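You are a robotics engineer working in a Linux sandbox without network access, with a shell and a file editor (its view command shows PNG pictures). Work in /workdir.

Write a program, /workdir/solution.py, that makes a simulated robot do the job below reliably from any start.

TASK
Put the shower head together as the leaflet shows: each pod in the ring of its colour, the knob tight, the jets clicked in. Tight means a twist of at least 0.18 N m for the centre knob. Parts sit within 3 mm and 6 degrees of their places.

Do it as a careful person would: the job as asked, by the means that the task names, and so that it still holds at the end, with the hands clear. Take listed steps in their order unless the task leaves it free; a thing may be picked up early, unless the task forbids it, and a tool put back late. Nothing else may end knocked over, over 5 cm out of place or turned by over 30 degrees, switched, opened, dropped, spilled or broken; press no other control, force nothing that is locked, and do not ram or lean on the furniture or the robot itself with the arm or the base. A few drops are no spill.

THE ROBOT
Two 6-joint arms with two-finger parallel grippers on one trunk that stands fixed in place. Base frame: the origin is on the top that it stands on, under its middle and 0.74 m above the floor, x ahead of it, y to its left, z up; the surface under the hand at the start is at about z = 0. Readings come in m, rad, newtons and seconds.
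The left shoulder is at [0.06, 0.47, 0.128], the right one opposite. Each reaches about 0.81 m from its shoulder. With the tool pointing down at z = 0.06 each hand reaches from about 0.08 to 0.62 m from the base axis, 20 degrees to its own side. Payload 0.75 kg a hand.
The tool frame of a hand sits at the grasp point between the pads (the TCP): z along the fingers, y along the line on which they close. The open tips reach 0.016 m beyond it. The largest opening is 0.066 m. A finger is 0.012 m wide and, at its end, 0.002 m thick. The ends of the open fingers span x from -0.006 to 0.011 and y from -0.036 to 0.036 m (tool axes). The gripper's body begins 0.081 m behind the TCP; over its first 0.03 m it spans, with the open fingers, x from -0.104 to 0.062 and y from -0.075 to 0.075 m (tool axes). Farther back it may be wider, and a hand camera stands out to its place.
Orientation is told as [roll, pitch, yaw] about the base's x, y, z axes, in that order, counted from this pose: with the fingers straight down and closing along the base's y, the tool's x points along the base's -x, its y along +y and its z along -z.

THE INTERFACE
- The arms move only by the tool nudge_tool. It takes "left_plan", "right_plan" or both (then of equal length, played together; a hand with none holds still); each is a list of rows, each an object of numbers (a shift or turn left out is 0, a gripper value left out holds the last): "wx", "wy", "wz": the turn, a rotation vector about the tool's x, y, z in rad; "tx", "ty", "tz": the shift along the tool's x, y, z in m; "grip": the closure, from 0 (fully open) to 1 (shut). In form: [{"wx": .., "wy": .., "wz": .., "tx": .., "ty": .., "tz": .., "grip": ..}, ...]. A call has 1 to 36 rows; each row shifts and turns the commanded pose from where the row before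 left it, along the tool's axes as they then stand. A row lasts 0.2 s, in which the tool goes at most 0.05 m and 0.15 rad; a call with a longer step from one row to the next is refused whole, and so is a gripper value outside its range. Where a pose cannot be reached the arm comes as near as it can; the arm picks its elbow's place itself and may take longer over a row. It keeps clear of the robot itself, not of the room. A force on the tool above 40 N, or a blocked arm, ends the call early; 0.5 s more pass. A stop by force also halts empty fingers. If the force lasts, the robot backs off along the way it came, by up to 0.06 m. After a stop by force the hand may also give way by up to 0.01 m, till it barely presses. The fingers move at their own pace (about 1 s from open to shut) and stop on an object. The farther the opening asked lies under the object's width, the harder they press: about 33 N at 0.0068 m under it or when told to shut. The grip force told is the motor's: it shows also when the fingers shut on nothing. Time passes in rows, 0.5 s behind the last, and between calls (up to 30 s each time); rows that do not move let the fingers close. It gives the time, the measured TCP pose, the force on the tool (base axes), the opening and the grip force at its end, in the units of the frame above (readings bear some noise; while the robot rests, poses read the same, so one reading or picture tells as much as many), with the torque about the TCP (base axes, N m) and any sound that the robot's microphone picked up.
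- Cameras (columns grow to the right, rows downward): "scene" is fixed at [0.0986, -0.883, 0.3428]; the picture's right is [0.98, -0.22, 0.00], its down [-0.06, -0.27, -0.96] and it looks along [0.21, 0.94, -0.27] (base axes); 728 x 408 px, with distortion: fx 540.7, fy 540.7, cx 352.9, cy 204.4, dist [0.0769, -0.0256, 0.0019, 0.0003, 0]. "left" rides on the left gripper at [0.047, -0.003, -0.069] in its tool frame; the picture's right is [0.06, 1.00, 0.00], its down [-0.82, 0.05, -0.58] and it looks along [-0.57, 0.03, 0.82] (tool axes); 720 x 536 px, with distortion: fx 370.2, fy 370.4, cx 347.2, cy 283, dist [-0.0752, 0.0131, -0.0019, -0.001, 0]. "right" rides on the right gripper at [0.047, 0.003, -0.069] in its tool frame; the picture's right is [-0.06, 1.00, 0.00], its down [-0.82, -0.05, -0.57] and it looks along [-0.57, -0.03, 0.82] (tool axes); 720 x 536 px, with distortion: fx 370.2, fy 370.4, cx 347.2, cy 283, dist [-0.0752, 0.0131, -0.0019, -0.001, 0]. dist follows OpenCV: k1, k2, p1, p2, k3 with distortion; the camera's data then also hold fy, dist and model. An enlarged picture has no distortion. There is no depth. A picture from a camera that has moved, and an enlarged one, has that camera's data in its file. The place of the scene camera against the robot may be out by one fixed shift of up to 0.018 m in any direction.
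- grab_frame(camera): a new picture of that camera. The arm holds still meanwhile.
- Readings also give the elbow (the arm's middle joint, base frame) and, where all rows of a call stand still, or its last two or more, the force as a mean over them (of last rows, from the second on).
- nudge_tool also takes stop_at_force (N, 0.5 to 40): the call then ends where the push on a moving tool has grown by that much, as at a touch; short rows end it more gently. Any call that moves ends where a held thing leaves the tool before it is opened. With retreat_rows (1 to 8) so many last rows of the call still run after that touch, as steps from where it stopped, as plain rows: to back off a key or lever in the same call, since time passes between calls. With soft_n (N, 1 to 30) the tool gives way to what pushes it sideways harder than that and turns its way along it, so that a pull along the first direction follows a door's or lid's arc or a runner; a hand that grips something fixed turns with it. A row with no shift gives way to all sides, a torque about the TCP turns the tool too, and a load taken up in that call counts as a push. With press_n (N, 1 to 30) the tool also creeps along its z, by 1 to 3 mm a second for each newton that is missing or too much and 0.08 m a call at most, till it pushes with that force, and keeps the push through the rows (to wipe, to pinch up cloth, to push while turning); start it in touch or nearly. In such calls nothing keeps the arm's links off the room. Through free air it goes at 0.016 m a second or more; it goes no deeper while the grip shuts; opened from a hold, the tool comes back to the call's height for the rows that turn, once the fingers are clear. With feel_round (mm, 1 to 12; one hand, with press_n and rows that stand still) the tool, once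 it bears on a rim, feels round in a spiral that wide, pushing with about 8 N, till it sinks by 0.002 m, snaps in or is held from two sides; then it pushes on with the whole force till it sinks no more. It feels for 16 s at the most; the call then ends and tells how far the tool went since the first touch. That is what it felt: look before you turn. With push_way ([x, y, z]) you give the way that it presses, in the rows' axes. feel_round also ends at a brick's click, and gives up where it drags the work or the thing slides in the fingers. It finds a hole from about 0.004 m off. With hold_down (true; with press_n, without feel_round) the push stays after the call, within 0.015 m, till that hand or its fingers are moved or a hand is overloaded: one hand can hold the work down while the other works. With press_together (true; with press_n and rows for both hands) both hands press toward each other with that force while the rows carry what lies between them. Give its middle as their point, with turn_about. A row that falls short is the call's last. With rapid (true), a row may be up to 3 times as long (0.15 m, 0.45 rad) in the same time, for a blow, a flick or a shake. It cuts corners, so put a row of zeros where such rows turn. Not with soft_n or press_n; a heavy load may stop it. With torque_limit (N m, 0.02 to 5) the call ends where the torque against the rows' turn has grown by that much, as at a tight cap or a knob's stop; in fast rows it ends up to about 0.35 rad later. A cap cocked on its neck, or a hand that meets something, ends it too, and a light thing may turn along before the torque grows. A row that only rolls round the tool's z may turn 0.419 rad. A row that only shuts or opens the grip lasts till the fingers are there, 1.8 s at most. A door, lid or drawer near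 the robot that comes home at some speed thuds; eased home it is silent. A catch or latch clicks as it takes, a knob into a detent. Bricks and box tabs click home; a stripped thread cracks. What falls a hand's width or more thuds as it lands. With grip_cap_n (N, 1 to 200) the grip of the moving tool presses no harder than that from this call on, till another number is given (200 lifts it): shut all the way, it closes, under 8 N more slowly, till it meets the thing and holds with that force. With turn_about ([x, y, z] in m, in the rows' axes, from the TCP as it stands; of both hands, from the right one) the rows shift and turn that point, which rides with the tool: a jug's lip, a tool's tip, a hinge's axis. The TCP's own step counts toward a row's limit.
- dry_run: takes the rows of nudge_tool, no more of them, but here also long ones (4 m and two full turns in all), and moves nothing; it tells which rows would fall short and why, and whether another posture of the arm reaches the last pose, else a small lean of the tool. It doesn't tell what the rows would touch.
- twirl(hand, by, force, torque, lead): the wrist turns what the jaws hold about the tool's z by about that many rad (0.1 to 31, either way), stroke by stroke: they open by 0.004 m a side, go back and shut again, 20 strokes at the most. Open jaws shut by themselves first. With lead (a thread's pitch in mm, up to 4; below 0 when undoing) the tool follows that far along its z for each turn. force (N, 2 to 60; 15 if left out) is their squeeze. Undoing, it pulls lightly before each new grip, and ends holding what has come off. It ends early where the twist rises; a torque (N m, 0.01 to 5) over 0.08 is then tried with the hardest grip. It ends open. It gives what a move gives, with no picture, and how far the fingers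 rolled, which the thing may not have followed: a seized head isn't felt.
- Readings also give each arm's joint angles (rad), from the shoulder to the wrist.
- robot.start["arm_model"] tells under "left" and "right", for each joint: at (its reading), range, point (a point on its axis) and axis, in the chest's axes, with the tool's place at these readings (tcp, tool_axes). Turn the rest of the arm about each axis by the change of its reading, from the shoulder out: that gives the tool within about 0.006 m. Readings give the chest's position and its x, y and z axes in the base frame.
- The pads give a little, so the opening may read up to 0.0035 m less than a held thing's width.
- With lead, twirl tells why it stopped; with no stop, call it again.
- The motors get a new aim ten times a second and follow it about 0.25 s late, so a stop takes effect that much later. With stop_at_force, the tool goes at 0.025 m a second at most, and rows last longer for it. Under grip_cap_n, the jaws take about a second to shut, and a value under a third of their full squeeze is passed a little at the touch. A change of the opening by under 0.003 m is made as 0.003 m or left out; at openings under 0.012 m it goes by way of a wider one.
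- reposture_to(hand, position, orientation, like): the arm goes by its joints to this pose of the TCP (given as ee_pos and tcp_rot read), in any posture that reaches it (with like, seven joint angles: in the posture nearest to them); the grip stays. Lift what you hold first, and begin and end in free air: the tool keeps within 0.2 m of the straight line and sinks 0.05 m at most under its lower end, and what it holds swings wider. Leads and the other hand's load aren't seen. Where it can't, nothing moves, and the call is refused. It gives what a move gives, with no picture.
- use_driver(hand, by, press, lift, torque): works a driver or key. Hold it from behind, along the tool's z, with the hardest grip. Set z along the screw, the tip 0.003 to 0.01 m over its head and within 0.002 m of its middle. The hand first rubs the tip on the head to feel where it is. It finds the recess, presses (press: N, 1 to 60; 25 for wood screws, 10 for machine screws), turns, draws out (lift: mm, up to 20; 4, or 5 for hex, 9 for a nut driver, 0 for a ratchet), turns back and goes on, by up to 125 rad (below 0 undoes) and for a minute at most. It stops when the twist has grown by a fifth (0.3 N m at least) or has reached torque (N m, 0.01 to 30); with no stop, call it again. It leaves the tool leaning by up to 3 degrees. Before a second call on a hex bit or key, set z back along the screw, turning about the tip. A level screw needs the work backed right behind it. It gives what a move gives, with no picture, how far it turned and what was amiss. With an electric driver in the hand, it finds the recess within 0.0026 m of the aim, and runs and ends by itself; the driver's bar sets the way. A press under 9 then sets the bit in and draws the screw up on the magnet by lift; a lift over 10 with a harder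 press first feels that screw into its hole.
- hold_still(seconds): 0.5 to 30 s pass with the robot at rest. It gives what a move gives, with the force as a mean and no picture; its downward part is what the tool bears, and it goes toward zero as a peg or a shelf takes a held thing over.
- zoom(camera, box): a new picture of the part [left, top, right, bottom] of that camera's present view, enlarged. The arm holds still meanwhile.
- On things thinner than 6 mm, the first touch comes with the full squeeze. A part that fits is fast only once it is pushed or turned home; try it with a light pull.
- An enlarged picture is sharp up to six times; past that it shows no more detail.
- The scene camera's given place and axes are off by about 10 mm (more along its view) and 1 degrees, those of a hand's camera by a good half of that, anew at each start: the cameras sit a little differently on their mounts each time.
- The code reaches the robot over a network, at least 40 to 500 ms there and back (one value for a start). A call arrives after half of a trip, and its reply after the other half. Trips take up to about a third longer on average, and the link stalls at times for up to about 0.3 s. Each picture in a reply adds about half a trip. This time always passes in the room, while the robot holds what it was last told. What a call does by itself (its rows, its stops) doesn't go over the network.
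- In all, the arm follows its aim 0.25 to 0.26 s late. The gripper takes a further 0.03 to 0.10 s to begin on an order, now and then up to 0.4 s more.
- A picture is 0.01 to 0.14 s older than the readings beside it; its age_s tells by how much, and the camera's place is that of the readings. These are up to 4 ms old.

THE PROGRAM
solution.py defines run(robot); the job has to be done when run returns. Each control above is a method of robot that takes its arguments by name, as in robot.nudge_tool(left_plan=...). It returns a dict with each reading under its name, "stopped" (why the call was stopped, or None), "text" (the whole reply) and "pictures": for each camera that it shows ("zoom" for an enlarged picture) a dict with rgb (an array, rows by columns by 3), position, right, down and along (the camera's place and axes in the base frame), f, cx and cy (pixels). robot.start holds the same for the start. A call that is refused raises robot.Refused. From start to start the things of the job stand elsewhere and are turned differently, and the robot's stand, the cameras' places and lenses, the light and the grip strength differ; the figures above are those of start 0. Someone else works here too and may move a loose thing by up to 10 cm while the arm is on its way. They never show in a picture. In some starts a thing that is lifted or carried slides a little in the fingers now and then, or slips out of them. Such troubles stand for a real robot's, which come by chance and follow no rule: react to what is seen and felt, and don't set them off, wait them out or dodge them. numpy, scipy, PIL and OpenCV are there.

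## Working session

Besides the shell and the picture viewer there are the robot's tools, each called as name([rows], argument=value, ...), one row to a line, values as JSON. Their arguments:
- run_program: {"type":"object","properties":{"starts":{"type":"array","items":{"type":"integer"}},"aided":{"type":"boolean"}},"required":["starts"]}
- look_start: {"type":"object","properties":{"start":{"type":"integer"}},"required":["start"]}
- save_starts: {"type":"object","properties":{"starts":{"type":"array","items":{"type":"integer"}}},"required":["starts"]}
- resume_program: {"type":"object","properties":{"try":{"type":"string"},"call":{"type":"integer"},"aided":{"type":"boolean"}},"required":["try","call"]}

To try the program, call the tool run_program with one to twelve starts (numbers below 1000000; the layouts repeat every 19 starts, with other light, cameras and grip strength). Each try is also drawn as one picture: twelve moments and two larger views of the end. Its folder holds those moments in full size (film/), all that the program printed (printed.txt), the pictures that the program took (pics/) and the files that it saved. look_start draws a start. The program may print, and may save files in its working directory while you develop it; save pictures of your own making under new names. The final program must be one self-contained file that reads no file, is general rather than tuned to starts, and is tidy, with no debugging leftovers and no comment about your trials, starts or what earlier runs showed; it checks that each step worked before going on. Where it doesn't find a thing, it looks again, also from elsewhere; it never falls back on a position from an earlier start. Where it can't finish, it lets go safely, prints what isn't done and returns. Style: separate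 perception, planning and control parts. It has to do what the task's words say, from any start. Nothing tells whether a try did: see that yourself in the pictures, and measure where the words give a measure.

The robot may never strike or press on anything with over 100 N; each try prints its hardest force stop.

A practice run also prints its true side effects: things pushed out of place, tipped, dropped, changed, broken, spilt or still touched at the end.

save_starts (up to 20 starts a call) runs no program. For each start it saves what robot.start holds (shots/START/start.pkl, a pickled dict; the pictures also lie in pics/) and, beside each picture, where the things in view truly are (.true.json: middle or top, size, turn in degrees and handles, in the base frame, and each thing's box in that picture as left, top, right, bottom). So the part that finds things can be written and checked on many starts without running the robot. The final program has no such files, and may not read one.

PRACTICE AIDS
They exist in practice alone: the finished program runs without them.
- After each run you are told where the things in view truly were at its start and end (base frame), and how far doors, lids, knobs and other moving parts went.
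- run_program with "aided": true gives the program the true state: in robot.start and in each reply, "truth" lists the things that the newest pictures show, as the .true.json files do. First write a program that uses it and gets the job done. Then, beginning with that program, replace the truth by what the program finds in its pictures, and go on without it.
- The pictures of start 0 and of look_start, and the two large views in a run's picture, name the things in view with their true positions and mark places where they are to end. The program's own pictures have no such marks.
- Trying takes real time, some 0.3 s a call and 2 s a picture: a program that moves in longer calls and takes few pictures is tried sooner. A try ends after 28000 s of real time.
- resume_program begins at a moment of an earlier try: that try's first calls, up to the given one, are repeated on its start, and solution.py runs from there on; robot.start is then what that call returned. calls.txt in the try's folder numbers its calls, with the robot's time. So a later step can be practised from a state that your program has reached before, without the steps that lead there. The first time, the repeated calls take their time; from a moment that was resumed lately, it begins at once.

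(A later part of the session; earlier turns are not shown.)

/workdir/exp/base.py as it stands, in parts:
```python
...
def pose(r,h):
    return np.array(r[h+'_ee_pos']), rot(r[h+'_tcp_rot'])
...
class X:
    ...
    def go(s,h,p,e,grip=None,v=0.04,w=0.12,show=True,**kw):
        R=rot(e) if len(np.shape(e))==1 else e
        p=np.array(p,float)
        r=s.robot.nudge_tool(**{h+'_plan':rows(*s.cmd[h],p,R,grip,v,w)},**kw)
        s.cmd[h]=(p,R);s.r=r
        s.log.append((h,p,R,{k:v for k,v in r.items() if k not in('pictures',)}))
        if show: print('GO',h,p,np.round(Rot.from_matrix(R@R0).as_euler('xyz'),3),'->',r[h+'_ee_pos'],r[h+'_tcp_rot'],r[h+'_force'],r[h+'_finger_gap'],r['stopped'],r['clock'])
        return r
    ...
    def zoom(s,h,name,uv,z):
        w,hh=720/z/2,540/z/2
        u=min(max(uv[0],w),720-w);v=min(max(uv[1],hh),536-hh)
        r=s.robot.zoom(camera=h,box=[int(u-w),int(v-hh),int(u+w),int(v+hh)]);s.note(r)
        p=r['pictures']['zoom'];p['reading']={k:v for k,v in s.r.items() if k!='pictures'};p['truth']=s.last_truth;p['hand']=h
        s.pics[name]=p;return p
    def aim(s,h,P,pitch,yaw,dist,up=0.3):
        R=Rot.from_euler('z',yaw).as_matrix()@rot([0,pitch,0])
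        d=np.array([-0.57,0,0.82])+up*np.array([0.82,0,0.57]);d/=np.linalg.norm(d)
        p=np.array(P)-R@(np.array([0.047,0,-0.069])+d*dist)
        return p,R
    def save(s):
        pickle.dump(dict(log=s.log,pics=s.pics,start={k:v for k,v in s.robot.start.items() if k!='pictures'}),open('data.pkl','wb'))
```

View /workdir/v/a.jpg

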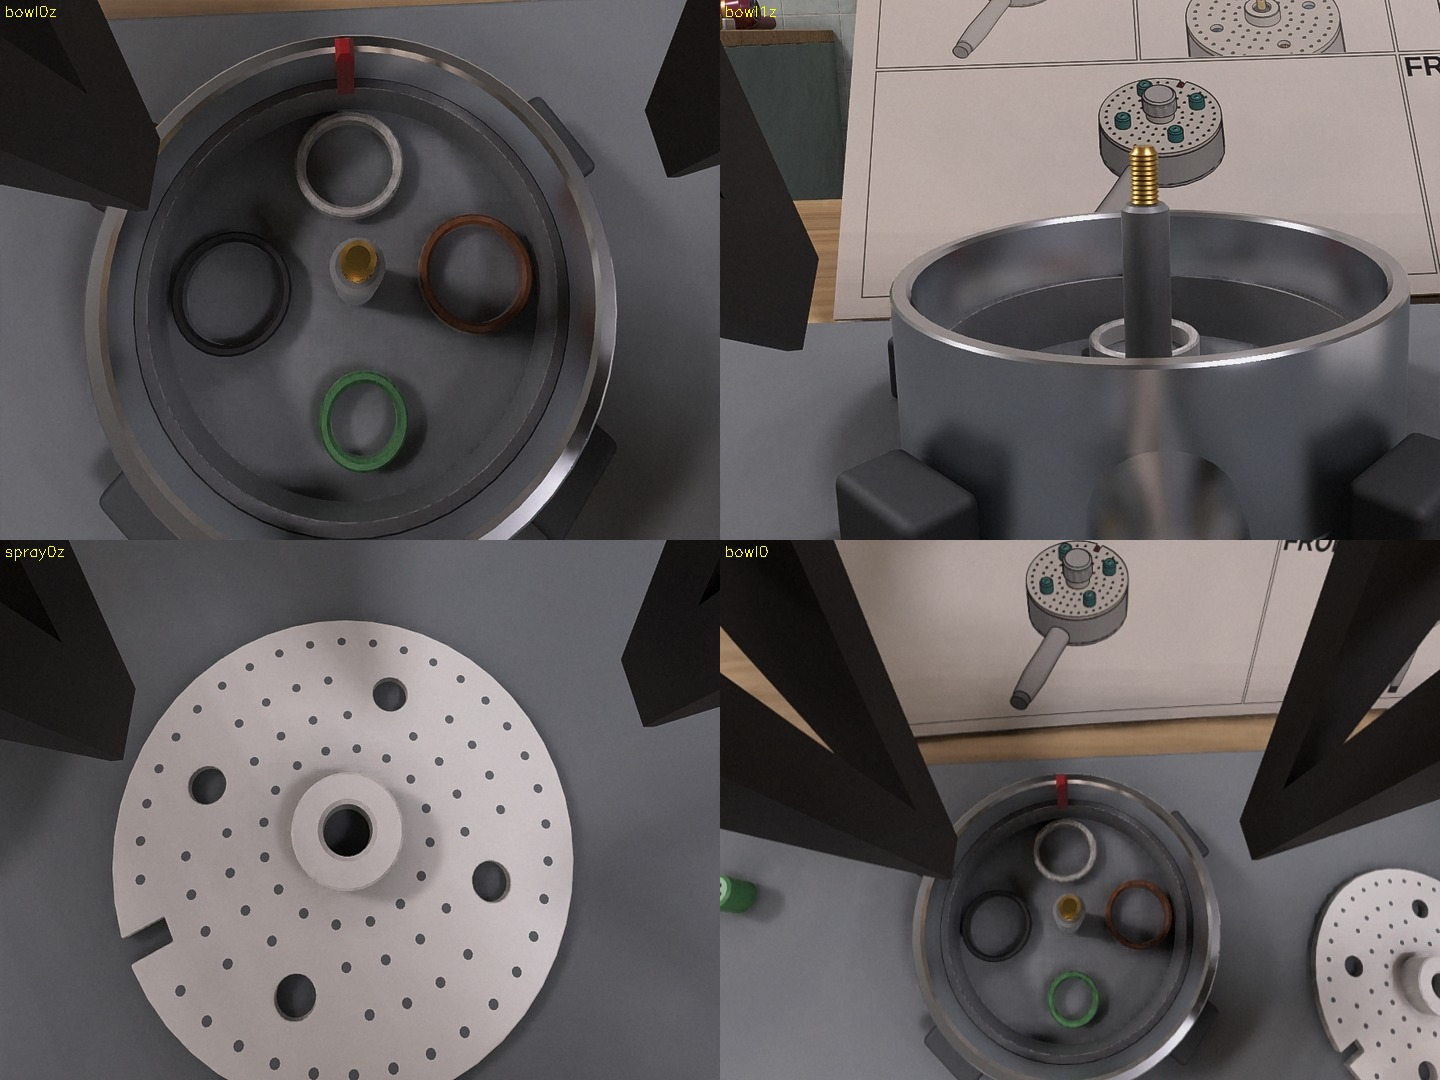

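```bash
cd /workdir; cat > exp/m1.py <<'E'
import pickle,numpy as np,cv2
from scipy.optimize import least_squares
from scipy.spatial.transform import Rotation as Rot
np.set_printoptions(precision=2,suppress=True,linewidth=200)
d=pickle.load(open('runs/003_start0/data.pkl','rb'))['pics']
p=d['spray0z'];g=cv2.GaussianBlur(p['rgb'].astype(np.float32).mean(2),(0,0),0.8)
m=(g>115).astype(np.uint8)
cs,h=cv2.findContours(m,cv2.RETR_CCOMP,cv2.CHAIN_APPROX_NONE)
k=np.argmax([cv2.contourArea(c) for c in cs]);out=cs[k][:,0].astype(float)
out=out[out[:,1]>2]
dots=[];holes=[]
for i,c in enumerate(cs):
    if h[0][i][3]==k and len(c)>8:
        M=cv2.moments(c);(dots if M['m00']<200 else holes).append((M['m10']/M['m00'],M['m01']/M['m00']))
dots=np.array(dots);holes=np.array(holes)
Rc=np.array([p['right'],p['down'],p['along']]).T
def back(uv,v):
    r=np.c_[(uv-[p['cx'],p['cy']])/p['f'],np.ones(len(uv))]@(Rot.from_rotvec([v[0],v[1],0]).as_matrix()@Rc).T
    return (r[:,:2]*(-v[2]/r[:,2:])-v[3:5])*1000
def res(v,full=False):
    a=np.linalg.norm(back(out,v),axis=1)-52
    if not full: return a
    r=np.linalg.norm(back(dots,v),axis=1)
    return np.r_[a*0.3,r-v[5:][lab]]
v=np.array([0,0,p['position'][2]-0.016,0,0]);v[3:]=back(out,v).mean(0)/1000
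v=least_squares(res,v,loss='cauchy',f_scale=0.3).x
r=np.linalg.norm(back(dots,v),axis=1);lab=np.digitize(r,[22,31,41])
v=least_squares(res,np.r_[v,19,27,36,46],args=(True,),loss='cauchy',f_scale=0.1).x
print(np.degrees(v[:2]),v[2],v[5:])
O=back(out,v);n=O[np.linalg.norm(O,axis=1)<50];n=n[np.linalg.norm(n,axis=1)>38];a0=np.arctan2(*n.mean(0)[::-1]);print('notch',np.degrees(a0))
D=back(dots,v);r=np.linalg.norm(D,axis=1);a=np.degrees(np.arctan2(D[:,1],D[:,0])-a0)%360
for l in range(4): print(l,r[lab==l].mean(),r[lab==l].std(),np.sort(a[lab==l]))
H=back(holes,v);print(np.linalg.norm(H,axis=1),np.degrees(np.arctan2(H[:,1],H[:,0])-a0)%360)
n=n@np.array([[np.cos(a0),-np.sin(a0)],[np.sin(a0),np.cos(a0)]]);print(n.min(0),n.max(0))
E
python3 exp/m1.py
```

```text
[0.16 0.64] 1.683074817232541e-12 [19. 27. 36. 52.]
notch nan
0 nan nan []
1 nan nan []
2 nan nan []
3 51.99999995882856 2.764111598398549e-10 [nan nan nan nan nan nan nan nan nan nan nan nan nan nan nan nan nan nan nan nan nan nan nan nan nan nan nan nan nan nan nan nan nan nan nan nan nan nan nan nan nan nan nan nan nan nan nan nan nan
 nan nan nan nan nan nan nan nan nan nan nan nan nan nan nan nan nan nan nan nan nan nan nan nan nan nan nan nan nan nan nan nan nan]
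[52. 52. 52. 52. 52.] [nan nan nan nan nan]/workdir/exp/m1.py:30: RuntimeWarning: Mean of empty slice.
  O=back(out,v);n=O[np.linalg.norm(O,axis=1)<50];n=n[np.linalg.norm(n,axis=1)>38];a0=np.arctan2(*n.mean(0)[::-1]);print('notch',np.degrees(a0))
numpy/_core/_methods.py:136: RuntimeWarning: invalid value encountered in divide
  ret = um.true_divide(
/workdir/exp/m1.py:32: RuntimeWarning: Mean of empty slice.
  for l in range(4): print(l,r[lab==l].mean(),r[lab==l].std(),np.sort(a[lab==l]))
numpy/_core/_methods.py:144: RuntimeWarning: invalid value encountered in scalar divide
  ret = ret.dtype.type(ret / rcount)
numpy/_core/_methods.py:222: RuntimeWarning: Degrees of freedom <= 0 for slice
  ret = _var(a, axis=axis, dtype=dtype, out=out, ddof=ddof,
numpy/_core/_methods.py:180: RuntimeWarning: invalid value encountered in divide
  arrmean = um.true_divide(arrmean, div, out=arrmean,
numpy/_core/_methods.py:214: RuntimeWarning: invalid value encountered in scalar divide
  ret = ret.dtype.type(ret / rcount)
Traceback (most recent call last):
  File "/workdir/exp/m1.py", line 34, in <module>
    n=n@np.array([[np.cos(a0),-np.sin(a0)],[np.sin(a0),np.cos(a0)]]);print(n.min(0),n.max(0))
                                                                           ~~~~~^^^
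ValueError: zero-size array to reduction operation minimum which has no identity
```

```bash
cd /workdir; python3 - <<'E'
s=open('exp/m1.py').read()
s=s.replace("""def back(uv,v):
    r=np.c_""","""def back(uv,v):
    uv=np.vstack([uv,v[3:5]])
    r=np.c_""").replace("return (r[:,:2]*(-v[2]/r[:,2:])-v[3:5])*1000","q=r[:,:2]*(-v[2]/r[:,2:])*1000;return q[:-1]-q[-1]").replace("v[3:]=back(out,v).mean(0)/1000","v[3:]=(377,215)")
s=s.replace("if not full: return a","if not full: return np.r_[a,v[:2]*100]")
open('exp/m1.py','w').write(s)
E
python3 exp/m1.py 2>&1 | tail -12
```

```text
[-2.17 -1.11] 0.1524357089336781 [19.11 27.17 36.23 46.29]
notch 133.2316954107076
0 18.499184367792 1.7319057679686212 [ 14.74  37.18  59.64  82.16 104.59 127.11 149.49 171.95 194.46 216.85 239.38 261.71 262.1  284.42 284.56 307.09 329.56 352.2 ]
1 27.172881008177804 0.013829178036018495 [  7.92  43.89  61.84  79.88  97.85 133.77 151.83 169.73 187.75 223.79 241.74 259.76 277.8  313.86 331.86 349.9 ]
2 36.234179865420266 0.015562161103811952 [  0.15  51.63  64.42  77.28  90.11 141.56 154.36 167.23 180.07 231.48 244.35 257.21 270.11 321.56 334.4  347.29]
3 46.28733198148871 0.020278735292363983 [  5.86  15.87  25.86  55.86  65.85  75.85  85.82  95.85 105.84 115.82 125.82 135.78 145.81 155.8  165.75 175.76 185.78 195.82 205.78 215.8  225.78 235.83 245.76 255.75 265.82 275.79 285.82 295.79
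 305.8  315.85 325.85 355.85]
[34.07 34.2   0.42 34.1  34.25] [205.92 295.98 213.57 115.66  25.74]
[ 31.01 -19.06] [47.98 34.17]
```

```bash
cd /workdir; cat > exp/k1.py <<'E'
import pickle,numpy as np
from scipy.spatial.transform import Rotation as Rot
np.set_printoptions(precision=4,suppress=True,linewidth=200)
d=pickle.load(open('runs/003_start0/data.pkl','rb'))
AM=d['start']['arm_model']
J=[0,1,3,4,5,6]
def fk(m,q):
    R=np.eye(3);t=np.zeros(3)
    for j in J:
        a=np.array(m['axis'][j]);a/=np.linalg.norm(a);p=np.array(m['point'][j])
        Rj=Rot.from_rotvec(a*(q[j]-m['at'][j])).as_matrix()
        t=t+R@(p-Rj@p);R=R@Rj
    return t+R@np.array(m['tcp'])+[0,0,0.128],R@np.array(m['tool_axes']).T
for h in('left','right'):
    m=AM[h];print(h)
    P=np.array(m['point']);print(np.linalg.norm(np.diff(np.vstack([P,m['tcp']]),axis=0),axis=1))
    # zero pose
    R=np.eye(3);t=np.zeros(3)
    for j in J:
        a=np.array(m['axis'][j]);a/=np.linalg.norm(a);p=np.array(m['point'][j])
        print(j,t+R@p,R@a)
        Rj=Rot.from_rotvec(a*(0-m['at'][j])).as_matrix()
        t=t+R@(p-Rj@p);R=R@Rj
    print(fk(m,np.zeros(7)))
E=[]
for h,p,R,r in d['log']:
    pp,RR=fk(AM[h],r[h+'_joint angles'])
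    Rr=Rot.from_euler('xyz',r[h+'_tcp_rot']).as_matrix()@np.diag([-1,1,-1])
    E.append(np.r_[pp-r[h+'_ee_pos'],Rot.from_matrix(RR@Rr.T).as_rotvec()])
E=np.array(E);print(E.mean(0),E.std(0),abs(E).max(0))
for n,p in list(d['pics'].items())[::6]:
    r=p['reading'];h=p['hand'];Rr=Rot.from_euler('xyz',r[h+'_tcp_rot']).as_matrix()@np.diag([-1,1,-1])
    print(h,Rr.T@(p['position']-r[h+'_ee_pos']),Rr.T@p['right'],Rr.T@p['down'],Rr.T@p['along'])
E
python3 exp/k1.py
```

```text
left
[0.048  0.     0.3059 0.2    0.1    0.1048 0.095 ]
0 [ 0.06   0.47  -0.048] [ 0.  0. -1.]
1 [0.06 0.47 0.  ] [-0.  1.  0.]
3 [0.1196 0.47   0.3   ] [-0.  1. -0.]
4 [0.1196 0.47   0.5   ] [-0.0001 -0.     -1.    ]
5 [0.1196 0.47   0.6   ] [-0.  1.  0.]
6 [0.1195 0.47   0.7048] [-0.     -0.0001 -1.    ]
(array([0.1195, 0.4701, 0.9278]), array([[ 1.    ,  0.0007, -0.0008],
       [-0.0007,  1.    ,  0.0001],
       [ 0.0007,  0.    ,  1.    ]]))
right
[0.048  0.     0.3059 0.2    0.1    0.1048 0.095 ]
0 [ 0.06  -0.47  -0.048] [0. 0. 1.]
1 [ 0.06 -0.47  0.  ] [0.0001 1.     0.    ]
3 [ 0.1195 -0.47    0.3001] [ 0.0001  1.     -0.    ]
4 [ 0.1196 -0.47    0.5001] [0.0001 0.     1.    ]
5 [ 0.1195 -0.47    0.6   ] [ 0.0001  1.     -0.    ]
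6 [ 0.1195 -0.4699  0.7049] [ 0. -0.  1.]
(array([ 0.1194, -0.47  ,  0.9279]), array([[ 1.    , -0.0006, -0.0008],
       [ 0.0007,  1.    , -0.    ],
       [ 0.0008,  0.0001,  1.    ]]))
[ 0.      0.     -0.0002  0.0003  0.0003 -0.    ] [0.0002 0.0003 0.0003 0.0009 0.0011 0.0012] [0.0006 0.0009 0.0008 0.0021 0.0029 0.0025]
left [ 0.0489 -0.003  -0.0681] [0.0606 0.9981 0.0018] [-0.8165  0.0505 -0.575 ] [-0.5741  0.0333  0.8181]
left [ 0.0486 -0.0028 -0.0684] [ 0.0606  0.9982 -0.0002] [-0.8157  0.0495 -0.5764] [-0.5752  0.035   0.8173]
left [ 0.0485 -0.0035 -0.0678] [ 0.0585  0.9983 -0.0032] [-0.8177  0.046  -0.5739] [-0.5727  0.0362  0.819 ]
left [ 0.0481 -0.0031 -0.0684] [0.0574 0.9984 0.0003] [-0.8156  0.047  -0.5768] [-0.5759  0.0328  0.8169]
right [ 0.048   0.0031 -0.0688] [-0.06    0.9982  0.0006] [-0.8163 -0.0488 -0.5755] [-0.5744 -0.035   0.8179]
right [ 0.0484  0.0025 -0.0693] [-0.0584  0.9984  0.0004] [-0.8155 -0.0475 -0.5769] [-0.5758 -0.034   0.8169]
right [ 0.0483  0.0026 -0.0694] [-0.0592  0.9982  0.0009] [-0.8188 -0.0481 -0.5722] [-0.5711 -0.0347  0.8202]
right [ 0.0488  0.0026 -0.069 ] [-0.0581  0.9983 -0.0003] [-0.8149 -0.0476 -0.5776] [-0.5767 -0.0333  0.8163]
```

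```bash
cd /workdir; cat >> exp/base.py <<'E'
def wrist_dist(h,p,R):
    return np.linalg.norm(np.array(p)-R[:,2]*0.2-[0.06,0.47 if h=='left' else -0.47,0.128])
E
cat > exp/e2.py <<'E'
def run(robot):
    x=X(robot);h='right'
    x.go('left',[0.3,0.35,0.22],[0,0,0],show=False)
    t=[t for t in x.last_truth if t['name']=='spray plate'][0]
    P=np.array(t['centre']);P[2]=0.016
    n=[0]
    def shot(tag):
        x.r=robot.hold_still(seconds=0.5)
        R=pose(x.r,h)[1];p=pose(x.r,h)[0]
        c=R.T@(P-p)-[0.047,0.003,-0.069]
        X_=np.array([[-0.058,0.998,0],[-0.816,-0.048,-0.576],[-0.575,-0.034,0.817]])@c
        z=max(1,X_[2]/0.16*1.6)
        pic=x.zoom(h,f'{tag}_{n[0]}',X_[:2]/X_[2]*370+[347,283],z);pic['cmd']=x.cmd[h];n[0]+=1
    for yaw,pitch,dist in [(0,0,.16),(0,0.3,.16),(0,-0.3,.16),(-0.7,-0.2,.22),(-0.7,0.2,.16),(-1.5,0,.16),(-1.5,0.3,.22),(-0.7,0,.16),(0,0,.25),(0.7,0,.16),(0.7,0.3,.2),(0.7,-0.3,.2),(1.5,0,.16),(1.5,0.3,.22),(1.5,-0.3,.18),(2.4,0,.16),(2.4,0.3,.2),(3.0,0,.16),(1.5,0,.25),(0.7,0,.3),(0,0,.16)]:
        p,R=x.aim(h,P,pitch,yaw,dist,up=0.4)
        if wrist_dist(h,p,R)>0.595: continue
        x.go(h,p,R,show=False);shot('pose')
    p,R=x.aim(h,P,0,0.6,0.16,up=0.4)
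    x.go(h,p,R,show=False);shot('back')
    for k in range(3):
        for s in(1,-1):
            d=np.zeros(3);d[k]=0.02*s
            x.go(h,p+d,R,show=False);x.go(h,p,R,show=False);shot('back')
    for k in range(3):
        for s in(1,-1):
            d=np.zeros(3);d[k]=0.1*s
            x.go(h,p,Rot.from_rotvec(d).as_matrix()@R,show=False);x.go(h,p,R,show=False);shot('back')
    for k in range(3):
        for a in [1,2,3,4,5,6,8,10,8,6,5,4,3,2,1,0,-2,-4,0]:
            d=np.zeros(3);d[k]=0.001*a
            x.go(h,p+d,R,show=False);shot(f'step{k}')
    x.save()
E
cat exp/base.py exp/e2.py > solution.py
```

```text
(no output)
```

run_program(starts=[0,3], aided=true)

```text
start 0: the program ran to its end; ended at 204 s after 286 calls; force stops 0; side effects: none; picture: runs/004_start0/film.png
truly, at the start (base frame, m): clay bead pod middle [0.229, 0.215, 0.02], turned -23.0 degrees; mineral bead pod middle [0.274, 0.014, 0.02], turned 134.0 degrees; carbon bead pod middle [0.212, 0.065, 0.012], turned 143.0 degrees; flow limiter middle [0.468, 0.138, 0.02], turned 24.0 degrees; channel plate middle [0.475, 0.25, 0.02], turned -6.0 degrees; massage rotor middle [0.408, 0.14, 0.018], turned 179.0 degrees; spray plate middle [0.373, -0.225, 0.019], turned 25.0 degrees; jet nozzle middle [0.275, -0.21, 0.022], turned -90.0 degrees; jet nozzle middle [0.268, -0.146, 0.02], turned -169.0 degrees; jet nozzle middle [0.23, -0.21, 0.02], turned 62.0 degrees; jet nozzle middle [0.468, -0.323, 0.02], turned -142.0 degrees; centre knob middle [0.453, -0.377, 0.021], turned -150.0 degrees; shower head body middle [0.354, -0.07, 0.044], turned -90.0 degrees; shower head parts board middle [0.36, -0.07, 0.015], turned -90.0 degrees; shower head leaflet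 middle [0.618, -0.173, 0.133], turned -88.0 degrees; small yellow t-shirt middle [0.295, 0.417, 0.03], its own corners (two of the hem, then the upper outer ends) [[0.241, 0.401, 0.001], [0.254, 0.463, 0.001], [0.277, 0.512, 0.001], [0.34, 0.399, 0.001]], the middle of its top edge [0.283, 0.468, 0.033], 21% lying open
truly, at the end (base frame, m): clay bead pod middle [0.229, 0.215, 0.02], turned -23.0 degrees; mineral bead pod middle [0.274, 0.014, 0.02], turned 134.0 degrees; carbon bead pod middle [0.212, 0.065, 0.012], turned 143.0 degrees; flow limiter middle [0.468, 0.138, 0.02], turned 24.0 degrees; channel plate middle [0.475, 0.25, 0.02], turned -6.0 degrees; massage rotor middle [0.408, 0.14, 0.018], turned 179.0 degrees; spray plate middle [0.401, -0.318, 0.019], turned 20.0 degrees; jet nozzle middle [0.275, -0.21, 0.022], turned -90.0 degrees; jet nozzle middle [0.268, -0.146, 0.02], turned -169.0 degrees; jet nozzle middle [0.23, -0.21, 0.02], turned 62.0 degrees; jet nozzle middle [0.468, -0.323, 0.02], turned -142.0 degrees; centre knob middle [0.453, -0.377, 0.021], turned -150.0 degrees; shower head body middle [0.354, -0.07, 0.044], turned -90.0 degrees; shower head parts board middle [0.36, -0.07, 0.015], turned -90.0 degrees; small yellow t-shirt middle [0.295, 0.417, 0.03], its own corners (two of the hem, then the upper outer ends) [[0.241, 0.401, 0.001], [0.254, 0.463, 0.001], [0.277, 0.512, 0.001], [0.34, 0.399, 0.001]], the middle of its top edge [0.283, 0.468, 0.033], 21% lying open; shower head leaflet middle [0.618, -0.173, 0.133], turned -88.0 degrees

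start 3: the program ran to its end; ended at 275 s after 286 calls; force stops 0; side effects: none; picture: runs/004_start3/film.png
truly, at the start (base frame, m): clay bead pod middle [0.271, 0.093, 0.02], turned -173.0 degrees; mineral bead pod middle [0.199, 0.294, 0.008], turned 173.0 degrees; carbon bead pod middle [0.198, 0.253, 0.008], turned 152.0 degrees; flow limiter middle [0.326, 0.058, 0.02], turned -75.0 degrees; channel plate middle [0.295, 0.235, 0.02], turned 5.0 degrees; massage rotor middle [0.467, 0.183, 0.018], turned 30.0 degrees; spray plate middle [0.405, -0.175, 0.019], turned -90.0 degrees; jet nozzle middle [0.316, 0.093, 0.02], turned -90.0 degrees; jet nozzle middle [0.271, -0.126, 0.02], turned 73.0 degrees; jet nozzle middle [0.21, -0.159, 0.006], turned -90.0 degrees; jet nozzle middle [0.306, -0.246, 0.02], turned 6.0 degrees; centre knob middle [0.344, -0.317, 0.021], turned -58.0 degrees; shower head body middle [0.354, -0.02, 0.044], turned -90.0 degrees; shower head parts board middle [0.36, -0.02, 0.015], turned -90.0 degrees; shower head leaflet middle [0.617, -0.031, 0.133], turned -90.0 degrees; small yellow t-shirt middle [0.295, 0.467, 0.03], its own corners (two of the hem, then the upper outer ends) [[0.241, 0.451, 0.001], [0.254, 0.513, 0.001], [0.277, 0.562, 0.001], [0.34, 0.449, 0.001]], the middle of its top edge [0.283, 0.518, 0.033], 21% lying open
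truly, at the end (base frame, m): clay bead pod middle [0.271, 0.093, 0.02], turned -173.0 degrees; mineral bead pod middle [0.199, 0.294, 0.008], turned 173.0 degrees; carbon bead pod middle [0.198, 0.253, 0.008], turned 152.0 degrees; flow limiter middle [0.326, 0.058, 0.02], turned -75.0 degrees; channel plate middle [0.295, 0.235, 0.02], turned 5.0 degrees; massage rotor middle [0.467, 0.183, 0.018], turned 30.0 degrees; spray plate middle [0.405, -0.175, 0.019], turned -90.0 degrees; jet nozzle middle [0.316, 0.093, 0.02], turned -90.0 degrees; jet nozzle middle [0.271, -0.126, 0.02], turned 73.0 degrees; jet nozzle middle [0.21, -0.159, 0.006], turned -90.0 degrees; jet nozzle middle [0.306, -0.246, 0.02], turned 6.0 degrees; centre knob middle [0.344, -0.317, 0.021], turned -58.0 degrees; shower head body middle [0.354, -0.02, 0.044], turned -90.0 degrees; shower head parts board middle [0.36, -0.02, 0.015], turned -90.0 degrees; small yellow t-shirt middle [0.295, 0.467, 0.03], its own corners (two of the hem, then the upper outer ends) [[0.241, 0.451, 0.001], [0.254, 0.513, 0.001], [0.277, 0.562, 0.001], [0.34, 0.449, 0.001]], the middle of its top edge [0.283, 0.518, 0.033], 21% lying open; shower head leaflet middle [0.617, -0.031, 0.133], turned -90.0 degrees
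```

```bash
cd /workdir; cat > exp/plate.py <<'E'
import pickle,numpy as np,cv2,sys
from scipy.optimize import least_squares
from scipy.spatial.transform import Rotation as Rot
np.set_printoptions(precision=2,suppress=True,linewidth=220)
DOT=np.array([[r*np.cos(a),r*np.sin(a),0] for r,n in((.019,16),(.027,20),(.036,28),(.046,36)) for a in (np.arange(n)+.5)*2*np.pi/n])
def plate_pose(p,truth):
    g=cv2.GaussianBlur(p['rgb'].astype(np.float32).mean(2),(0,0),0.7)
    bh=cv2.morphologyEx(g,cv2.MORPH_CLOSE,cv2.getStructuringElement(cv2.MORPH_ELLIPSE,(15,15)))
    rel=(bh-g)/(bh+1)
    n,lab,st,c=cv2.connectedComponentsWithStats((rel>0.2).astype(np.uint8))
    pts=[]
    for i in range(1,n):
        x,y,w,h,a=st[i]
        if 12<a<130 and a>0.6*w*h and max(w,h)<2.2*min(w,h) and x>2 and y>2 and x+w<717 and y+h<537:
            W=np.clip(rel[y-1:y+h+1,x-1:x+w+1]-0.08,0,None);yy,xx=np.mgrid[y-1:y+h+1,x-1:x+w+1]
            pts.append(((W*xx).sum()/W.sum(),(W*yy).sum()/W.sum()))
    pts=np.array(pts)
    if len(pts)<25: return None
    Rc=np.array([p['right'],p['down'],p['along']]).T;Rc=Rot.from_matrix(Rc).as_matrix()
    ray=np.c_[(pts-[p['cx'],p['cy']])/p['f'],np.ones(len(pts))]@Rc.T
    Q=(p['position']+ray*((0.016-p['position'][2])/ray[:,2:]))[:,:2]
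    c0=np.array(truth['centre']);c0[2]=0.016
    best=None
    from scipy.spatial import cKDTree
    K=np.array([[p['f'],0,p['cx']],[0,p['f'],p['cy']],[0,0,1]])
    D=DOT@Rot.from_euler('z',truth['yaw'],degrees=True).as_matrix().T
    cands=[]
    tr=cKDTree(Q)
    for s in(0.94,0.97,1,1.03,1.06):
      for a in np.radians(np.arange(-8,8.1,2)):
        Dd=(D@Rot.from_euler('z',a).as_matrix().T)[:,:2]*s
        v=(Q[:,None]-Dd[None]-c0[:2]).reshape(-1,2)
        H,_,_=np.histogram2d(v[:,0],v[:,1],bins=80,range=[[-.03,.03]]*2)
        H=cv2.GaussianBlur(H,(0,0),1.0);k=np.unravel_index(H.argmax(),H.shape)
        cands.append((H.max(),Dd+c0[:2]+(np.array(k)+.5)*0.06/80-0.03))
    Dd=max(cands,key=lambda c:c[0])[1]
    dd,j=tr.query(Dd);ok=dd<0.002
    for it in range(4):
        _,rv,tv=cv2.solvePnP(D[ok],pts[j[ok]],K,None,flags=cv2.SOLVEPNP_ITERATIVE)
        uv=cv2.projectPoints(D,rv,tv,K,None)[0][:,0]
        dd,j=cKDTree(pts).query(uv);ok=dd<[5,3,1.5,1.0][it]
        if ok.sum()<15: return None
    R=cv2.Rodrigues(rv)[0].T;C=c0-R@tv[:,0]
    return C,R,Rc,ok.sum(),np.sqrt((dd[ok]**2).mean())
if __name__=='__main__':
  for run in sys.argv[1:]:
    d=pickle.load(open(run+'/data.pkl','rb'));out=[]
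    for n,p in d['pics'].items():
        t=[t for t in p['truth'] if t['name']=='spray plate']
        o=plate_pose(p,t[0]) if t else None
        if o is None: print(n,'none');continue
        C,R,Rc,k,rms=o;r=p['reading']
        out.append(dict(n=n,C=C,R=R,Cr=p['position'],Rr=Rc,q=r['right_joint angles'],k=k,rms=rms,cmd=p['cmd'],pos=r['right_ee_pos'],rot=r['right_tcp_rot'],plate=t[0]['centre']))
    pickle.dump(out,open(run+'/poses.pkl','wb'))
E
python3 exp/plate.py runs/004_start0 runs/004_start3 | wc -l; cat > /tmp/a.py <<'E'
import pickle,numpy as np
from scipy.spatial.transform import Rotation as Rot
np.set_printoptions(precision=2,suppress=True,linewidth=220)
for o in pickle.load(open('runs/004_start3/poses.pkl','rb')):
    if o['n'].startswith(('step1',)): continue
    print(o['n'],o['k'],'%.2f'%o['rms'],(o['C']-o['Cr'])*1000,Rot.from_matrix(o['R']@o['Rr'].T).as_rotvec(degrees=True),'lag',(o['pos']-o['cmd'][0])*1000)
E
python3 /tmp/a.py
```

```text
7
pose_0 80 0.05 [ 7.33 -0.13  0.95] [ 1.13  0.57 -0.02] lag [-2.2  0.4  3.9]
pose_1 82 0.05 [ 8.1  -0.51  0.1 ] [1.47 0.51 0.11] lag [-0.99  1.1   2.33]
pose_2 82 0.08 [ 6.75 -0.88  2.02] [ 0.72  0.64 -0.21] lag [ 1.47  0.1  -9.07]
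pose_3 82 0.04 [ 6.64 -4.88  1.7 ] [0.59 0.93 0.17] lag [-1.44 -1.08  2.33]
pose_4 82 0.05 [ 7.58 -4.66  0.82] [ 1.12  0.45 -0.07] lag [-2.35  0.47  4.52]
pose_5 76 0.05 [ 3.41 -8.69  0.94] [ 0.81  0.9  -0.1 ] lag [  0.92   0.67 -10.8 ]
pose_6 82 0.05 [ 3.58 -8.25 -0.11] [ 1.    0.49 -0.07] lag [ 0.13  1.27 -8.91]
pose_7 76 0.05 [ 6.89 -5.16  1.3 ] [ 0.88  0.61 -0.04] lag [-1.31 -0.81  2.9 ]
pose_8 82 0.04 [ 7.5  -0.44  0.71] [1.19 0.65 0.3 ] lag [  0.75  -0.1  -14.69]
pose_9 75 0.05 [4.72 3.18 0.53] [ 1.32  0.68 -0.  ] lag [-0.41  2.71  6.8 ]
pose_10 82 0.04 [ 5.8   2.84 -0.95] [1.49 0.88 0.46] lag [-1.51  1.11  2.24]
pose_11 82 0.07 [3.96 3.18 1.64] [ 1.17  0.52 -0.18] lag [-0.41  0.73 -8.54]
pose_12 76 0.05 [-0.77  4.24 -0.3 ] [ 1.45  0.97 -0.03] lag [-0.68 -0.77  3.1 ]
pose_13 82 0.04 [ 0.3   3.84 -2.41] [1.29 1.29 0.43] lag [-0.47 -0.37  2.39]
pose_14 82 0.08 [-0.67  4.17  1.81] [ 1.58  0.53 -0.24] lag [-0.72  1.77 -9.55]
pose_15 75 0.05 [-5.4   0.41 -0.87] [ 1.33  1.25 -0.05] lag [-0.09 -1.23  3.3 ]
pose_16 82 0.04 [-5.37 -0.12 -3.7 ] [0.9  1.51 0.02] lag [-0.46 -1.42 -6.36]
pose_17 77 0.05 [-6.16 -3.66 -0.59] [ 1.13  1.28 -0.08] lag [-0.21  1.15  0.  ]
pose_18 82 0.05 [-0.56  4.32 -0.45] [1.54 0.97 0.27] lag [ -0.35   1.63 -11.79]
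pose_19 82 0.04 [4.74 3.28 0.07] [1.4  0.73 0.5 ] lag [  1.78   0.31 -13.71]
pose_20 78 0.06 [ 7.43 -0.24  1.22] [ 1.15  0.56 -0.01] lag [-0.6  1.2  6.6]
back_21 78 0.05 [5.17 2.95 0.5 ] [ 1.31  0.66 -0.02] lag [-1.48 -1.81  3.8 ]
back_22 78 0.05 [5.13 3.06 0.34] [ 1.33  0.69 -0.06] lag [  0.12  -0.01 -12.1 ]
back_23 78 0.05 [5.03 2.89 0.4 ] [ 1.3   0.65 -0.04] lag [-3.48  0.69  2.4 ]
back_24 78 0.05 [5.09 2.94 0.32] [ 1.31  0.7  -0.07] lag [ -2.08   2.39 -12.3 ]
back_25 78 0.05 [4.89 3.1  0.77] [ 1.32  0.65 -0.01] lag [-0.78 -1.11  3.3 ]
back_26 76 0.05 [5.05 3.11 0.6 ] [1.3  0.65 0.  ] lag [1.52 0.79 8.4 ]
back_27 80 0.05 [5.06 3.18 0.5 ] [ 1.3   0.68 -0.06] lag [-1.88 -1.21 -7.2 ]
back_28 78 0.05 [4.93 3.15 0.75] [ 1.31  0.65 -0.03] lag [-0.68 -0.71  3.1 ]
back_29 78 0.05 [5.24 2.99 0.5 ] [ 1.33  0.68 -0.06] lag [ -1.88   1.79 -11.8 ]
back_30 78 0.06 [4.97 2.94 0.41] [ 1.36  0.66 -0.05] lag [ -0.28  -0.41 -11.3 ]
back_31 78 0.05 [4.94 3.05 0.68] [ 1.31  0.66 -0.04] lag [-2.98  0.79  2.9 ]
back_32 78 0.06 [4.84 3.15 0.6 ] [ 1.35  0.66 -0.02] lag [-2.28  1.29  3.5 ]
back_33 78 0.05 [5.12 2.98 0.6 ] [ 1.33  0.67 -0.04] lag [-2.18  1.39  3.5 ]
step0_34 78 0.05 [5.08 3.04 0.56] [ 1.33  0.66 -0.04] lag [-2.78  0.89  2.7 ]
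step0_35 77 0.05 [5.06 3.07 0.62] [ 1.33  0.65 -0.02] lag [-2.38  0.89  2.8 ]
step0_36 77 0.05 [5.06 3.13 0.64] [ 1.33  0.66 -0.02] lag [-2.88  0.49  3.  ]
step0_37 76 0.05 [5.03 2.98 0.54] [ 1.32  0.65 -0.02] lag [-3.58  0.39  3.4 ]
step0_38 76 0.05 [5.13 2.87 0.79] [ 1.33  0.67 -0.01] lag [-2.68  1.09  3.4 ]
step0_39 75 0.05 [4.97 3.04 0.66] [1.33 0.63 0.01] lag [-2.28  0.59  3.7 ]
step0_40 74 0.05 [4.91 2.63 0.87] [ 1.35  0.63 -0.01] lag [-2.68  0.29  3.4 ]
step0_41 73 0.05 [5.21 3.04 0.42] [1.34 0.64 0.  ] lag [-2.38  0.39  3.8 ]
step0_42 73 0.05 [5.24 3.05 0.43] [1.33 0.65 0.  ] lag [-0.38  0.39  3.8 ]
step0_43 74 0.05 [4.93 2.99 0.31] [ 1.35  0.65 -0.  ] lag [ 0.82 -0.31  2.5 ]
step0_44 74 0.05 [5.   3.01 0.31] [ 1.34  0.65 -0.  ] lag [ 1.82 -0.31  2.5 ]
step0_45 75 0.05 [4.94 2.89 0.63] [ 1.33  0.65 -0.02] lag [ 0.72 -0.31  0.  ]
step0_46 76 0.05 [5.07 2.95 0.24] [ 1.34  0.66 -0.01] lag [ 0.92 -0.51 -0.9 ]
step0_47 76 0.05 [5.24 2.97 0.47] [ 1.33  0.66 -0.03] lag [ 1.22 -0.51 -1.5 ]
step0_48 76 0.05 [5.1  2.96 0.27] [ 1.35  0.64 -0.03] lag [ 0.82  0.39 -2.9 ]
step0_49 77 0.05 [4.92 2.98 0.73] [ 1.32  0.65 -0.04] lag [ 0.62  0.39 -4.1 ]
step0_50 78 0.05 [5.12 2.96 0.4 ] [ 1.34  0.67 -0.03] lag [ 0.62  0.29 -6.2 ]
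step0_51 82 0.05 [5.11 2.91 0.33] [ 1.32  0.68 -0.06] lag [-0.18 -0.01 -9.3 ]
step0_52 82 0.05 [5.09 2.97 0.33] [ 1.33  0.66 -0.06] lag [-3.88 -0.31 -9.2 ]
step2_72 80 0.05 [4.95 3.16 0.4 ] [ 1.33  0.68 -0.06] lag [-1.58 -1.41 -9.2 ]
step2_73 79 0.05 [5.1  3.07 0.49] [ 1.35  0.68 -0.04] lag [-1.18 -1.21 -8.6 ]
step2_74 80 0.05 [5.17 3.13 0.39] [ 1.33  0.67 -0.04] lag [-1.28 -1.11 -9.1 ]
step2_75 80 0.05 [5.12 3.07 0.45] [ 1.34  0.67 -0.04] lag [ -1.48  -1.31 -10.1 ]
step2_76 82 0.05 [5.2  3.03 0.43] [ 1.36  0.7  -0.04] lag [ -1.68  -1.51 -10.9 ]
step2_77 80 0.05 [4.96 3.07 0.5 ] [ 1.33  0.69 -0.03] lag [ -1.38  -1.21 -10.2 ]
step2_78 82 0.05 [5.24 3.14 0.62] [ 1.34  0.7  -0.04] lag [ -1.78  -1.41 -11.6 ]
step2_79 81 0.05 [5.14 3.03 0.18] [ 1.35  0.71 -0.02] lag [ -1.38  -1.41 -12.3 ]
step2_80 81 0.05 [5.12 3.04 0.18] [ 1.34  0.71 -0.02] lag [ -1.38  -1.41 -10.3 ]
step2_81 80 0.05 [5.08 3.   0.47] [ 1.35  0.68 -0.03] lag [-0.88 -1.01 -8.3 ]
step2_82 78 0.05 [5.01 3.06 0.42] [ 1.33  0.67 -0.02] lag [-0.58 -0.41 -7.2 ]
step2_83 78 0.05 [4.96 3.09 0.46] [ 1.33  0.66 -0.02] lag [-0.38 -0.21 -6.2 ]
step2_84 78 0.05 [4.95 3.1  0.46] [ 1.33  0.66 -0.03] lag [-0.38 -0.21 -5.2 ]
step2_85 78 0.05 [5.07 3.16 0.57] [ 1.34  0.67 -0.03] lag [ 0.22  0.09 -4.9 ]
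step2_86 78 0.05 [5.07 3.2  0.59] [ 1.33  0.66 -0.03] lag [ 0.42  0.29 -4.1 ]
step2_87 77 0.05 [4.85 3.3  0.53] [ 1.34  0.63 -0.04] lag [ 0.92  0.49 -3.6 ]
step2_88 77 0.05 [5.13 3.03 0.61] [ 1.35  0.68 -0.04] lag [ 0.32  0.19 -2.7 ]
step2_89 76 0.05 [5.1  3.02 0.51] [ 1.32  0.64 -0.04] lag [ 0.82  0.49 -1.9 ]
step2_90 77 0.05 [4.98 2.96 0.33] [ 1.34  0.62 -0.02] lag [ 0.32  0.09 -6.1 ]
```

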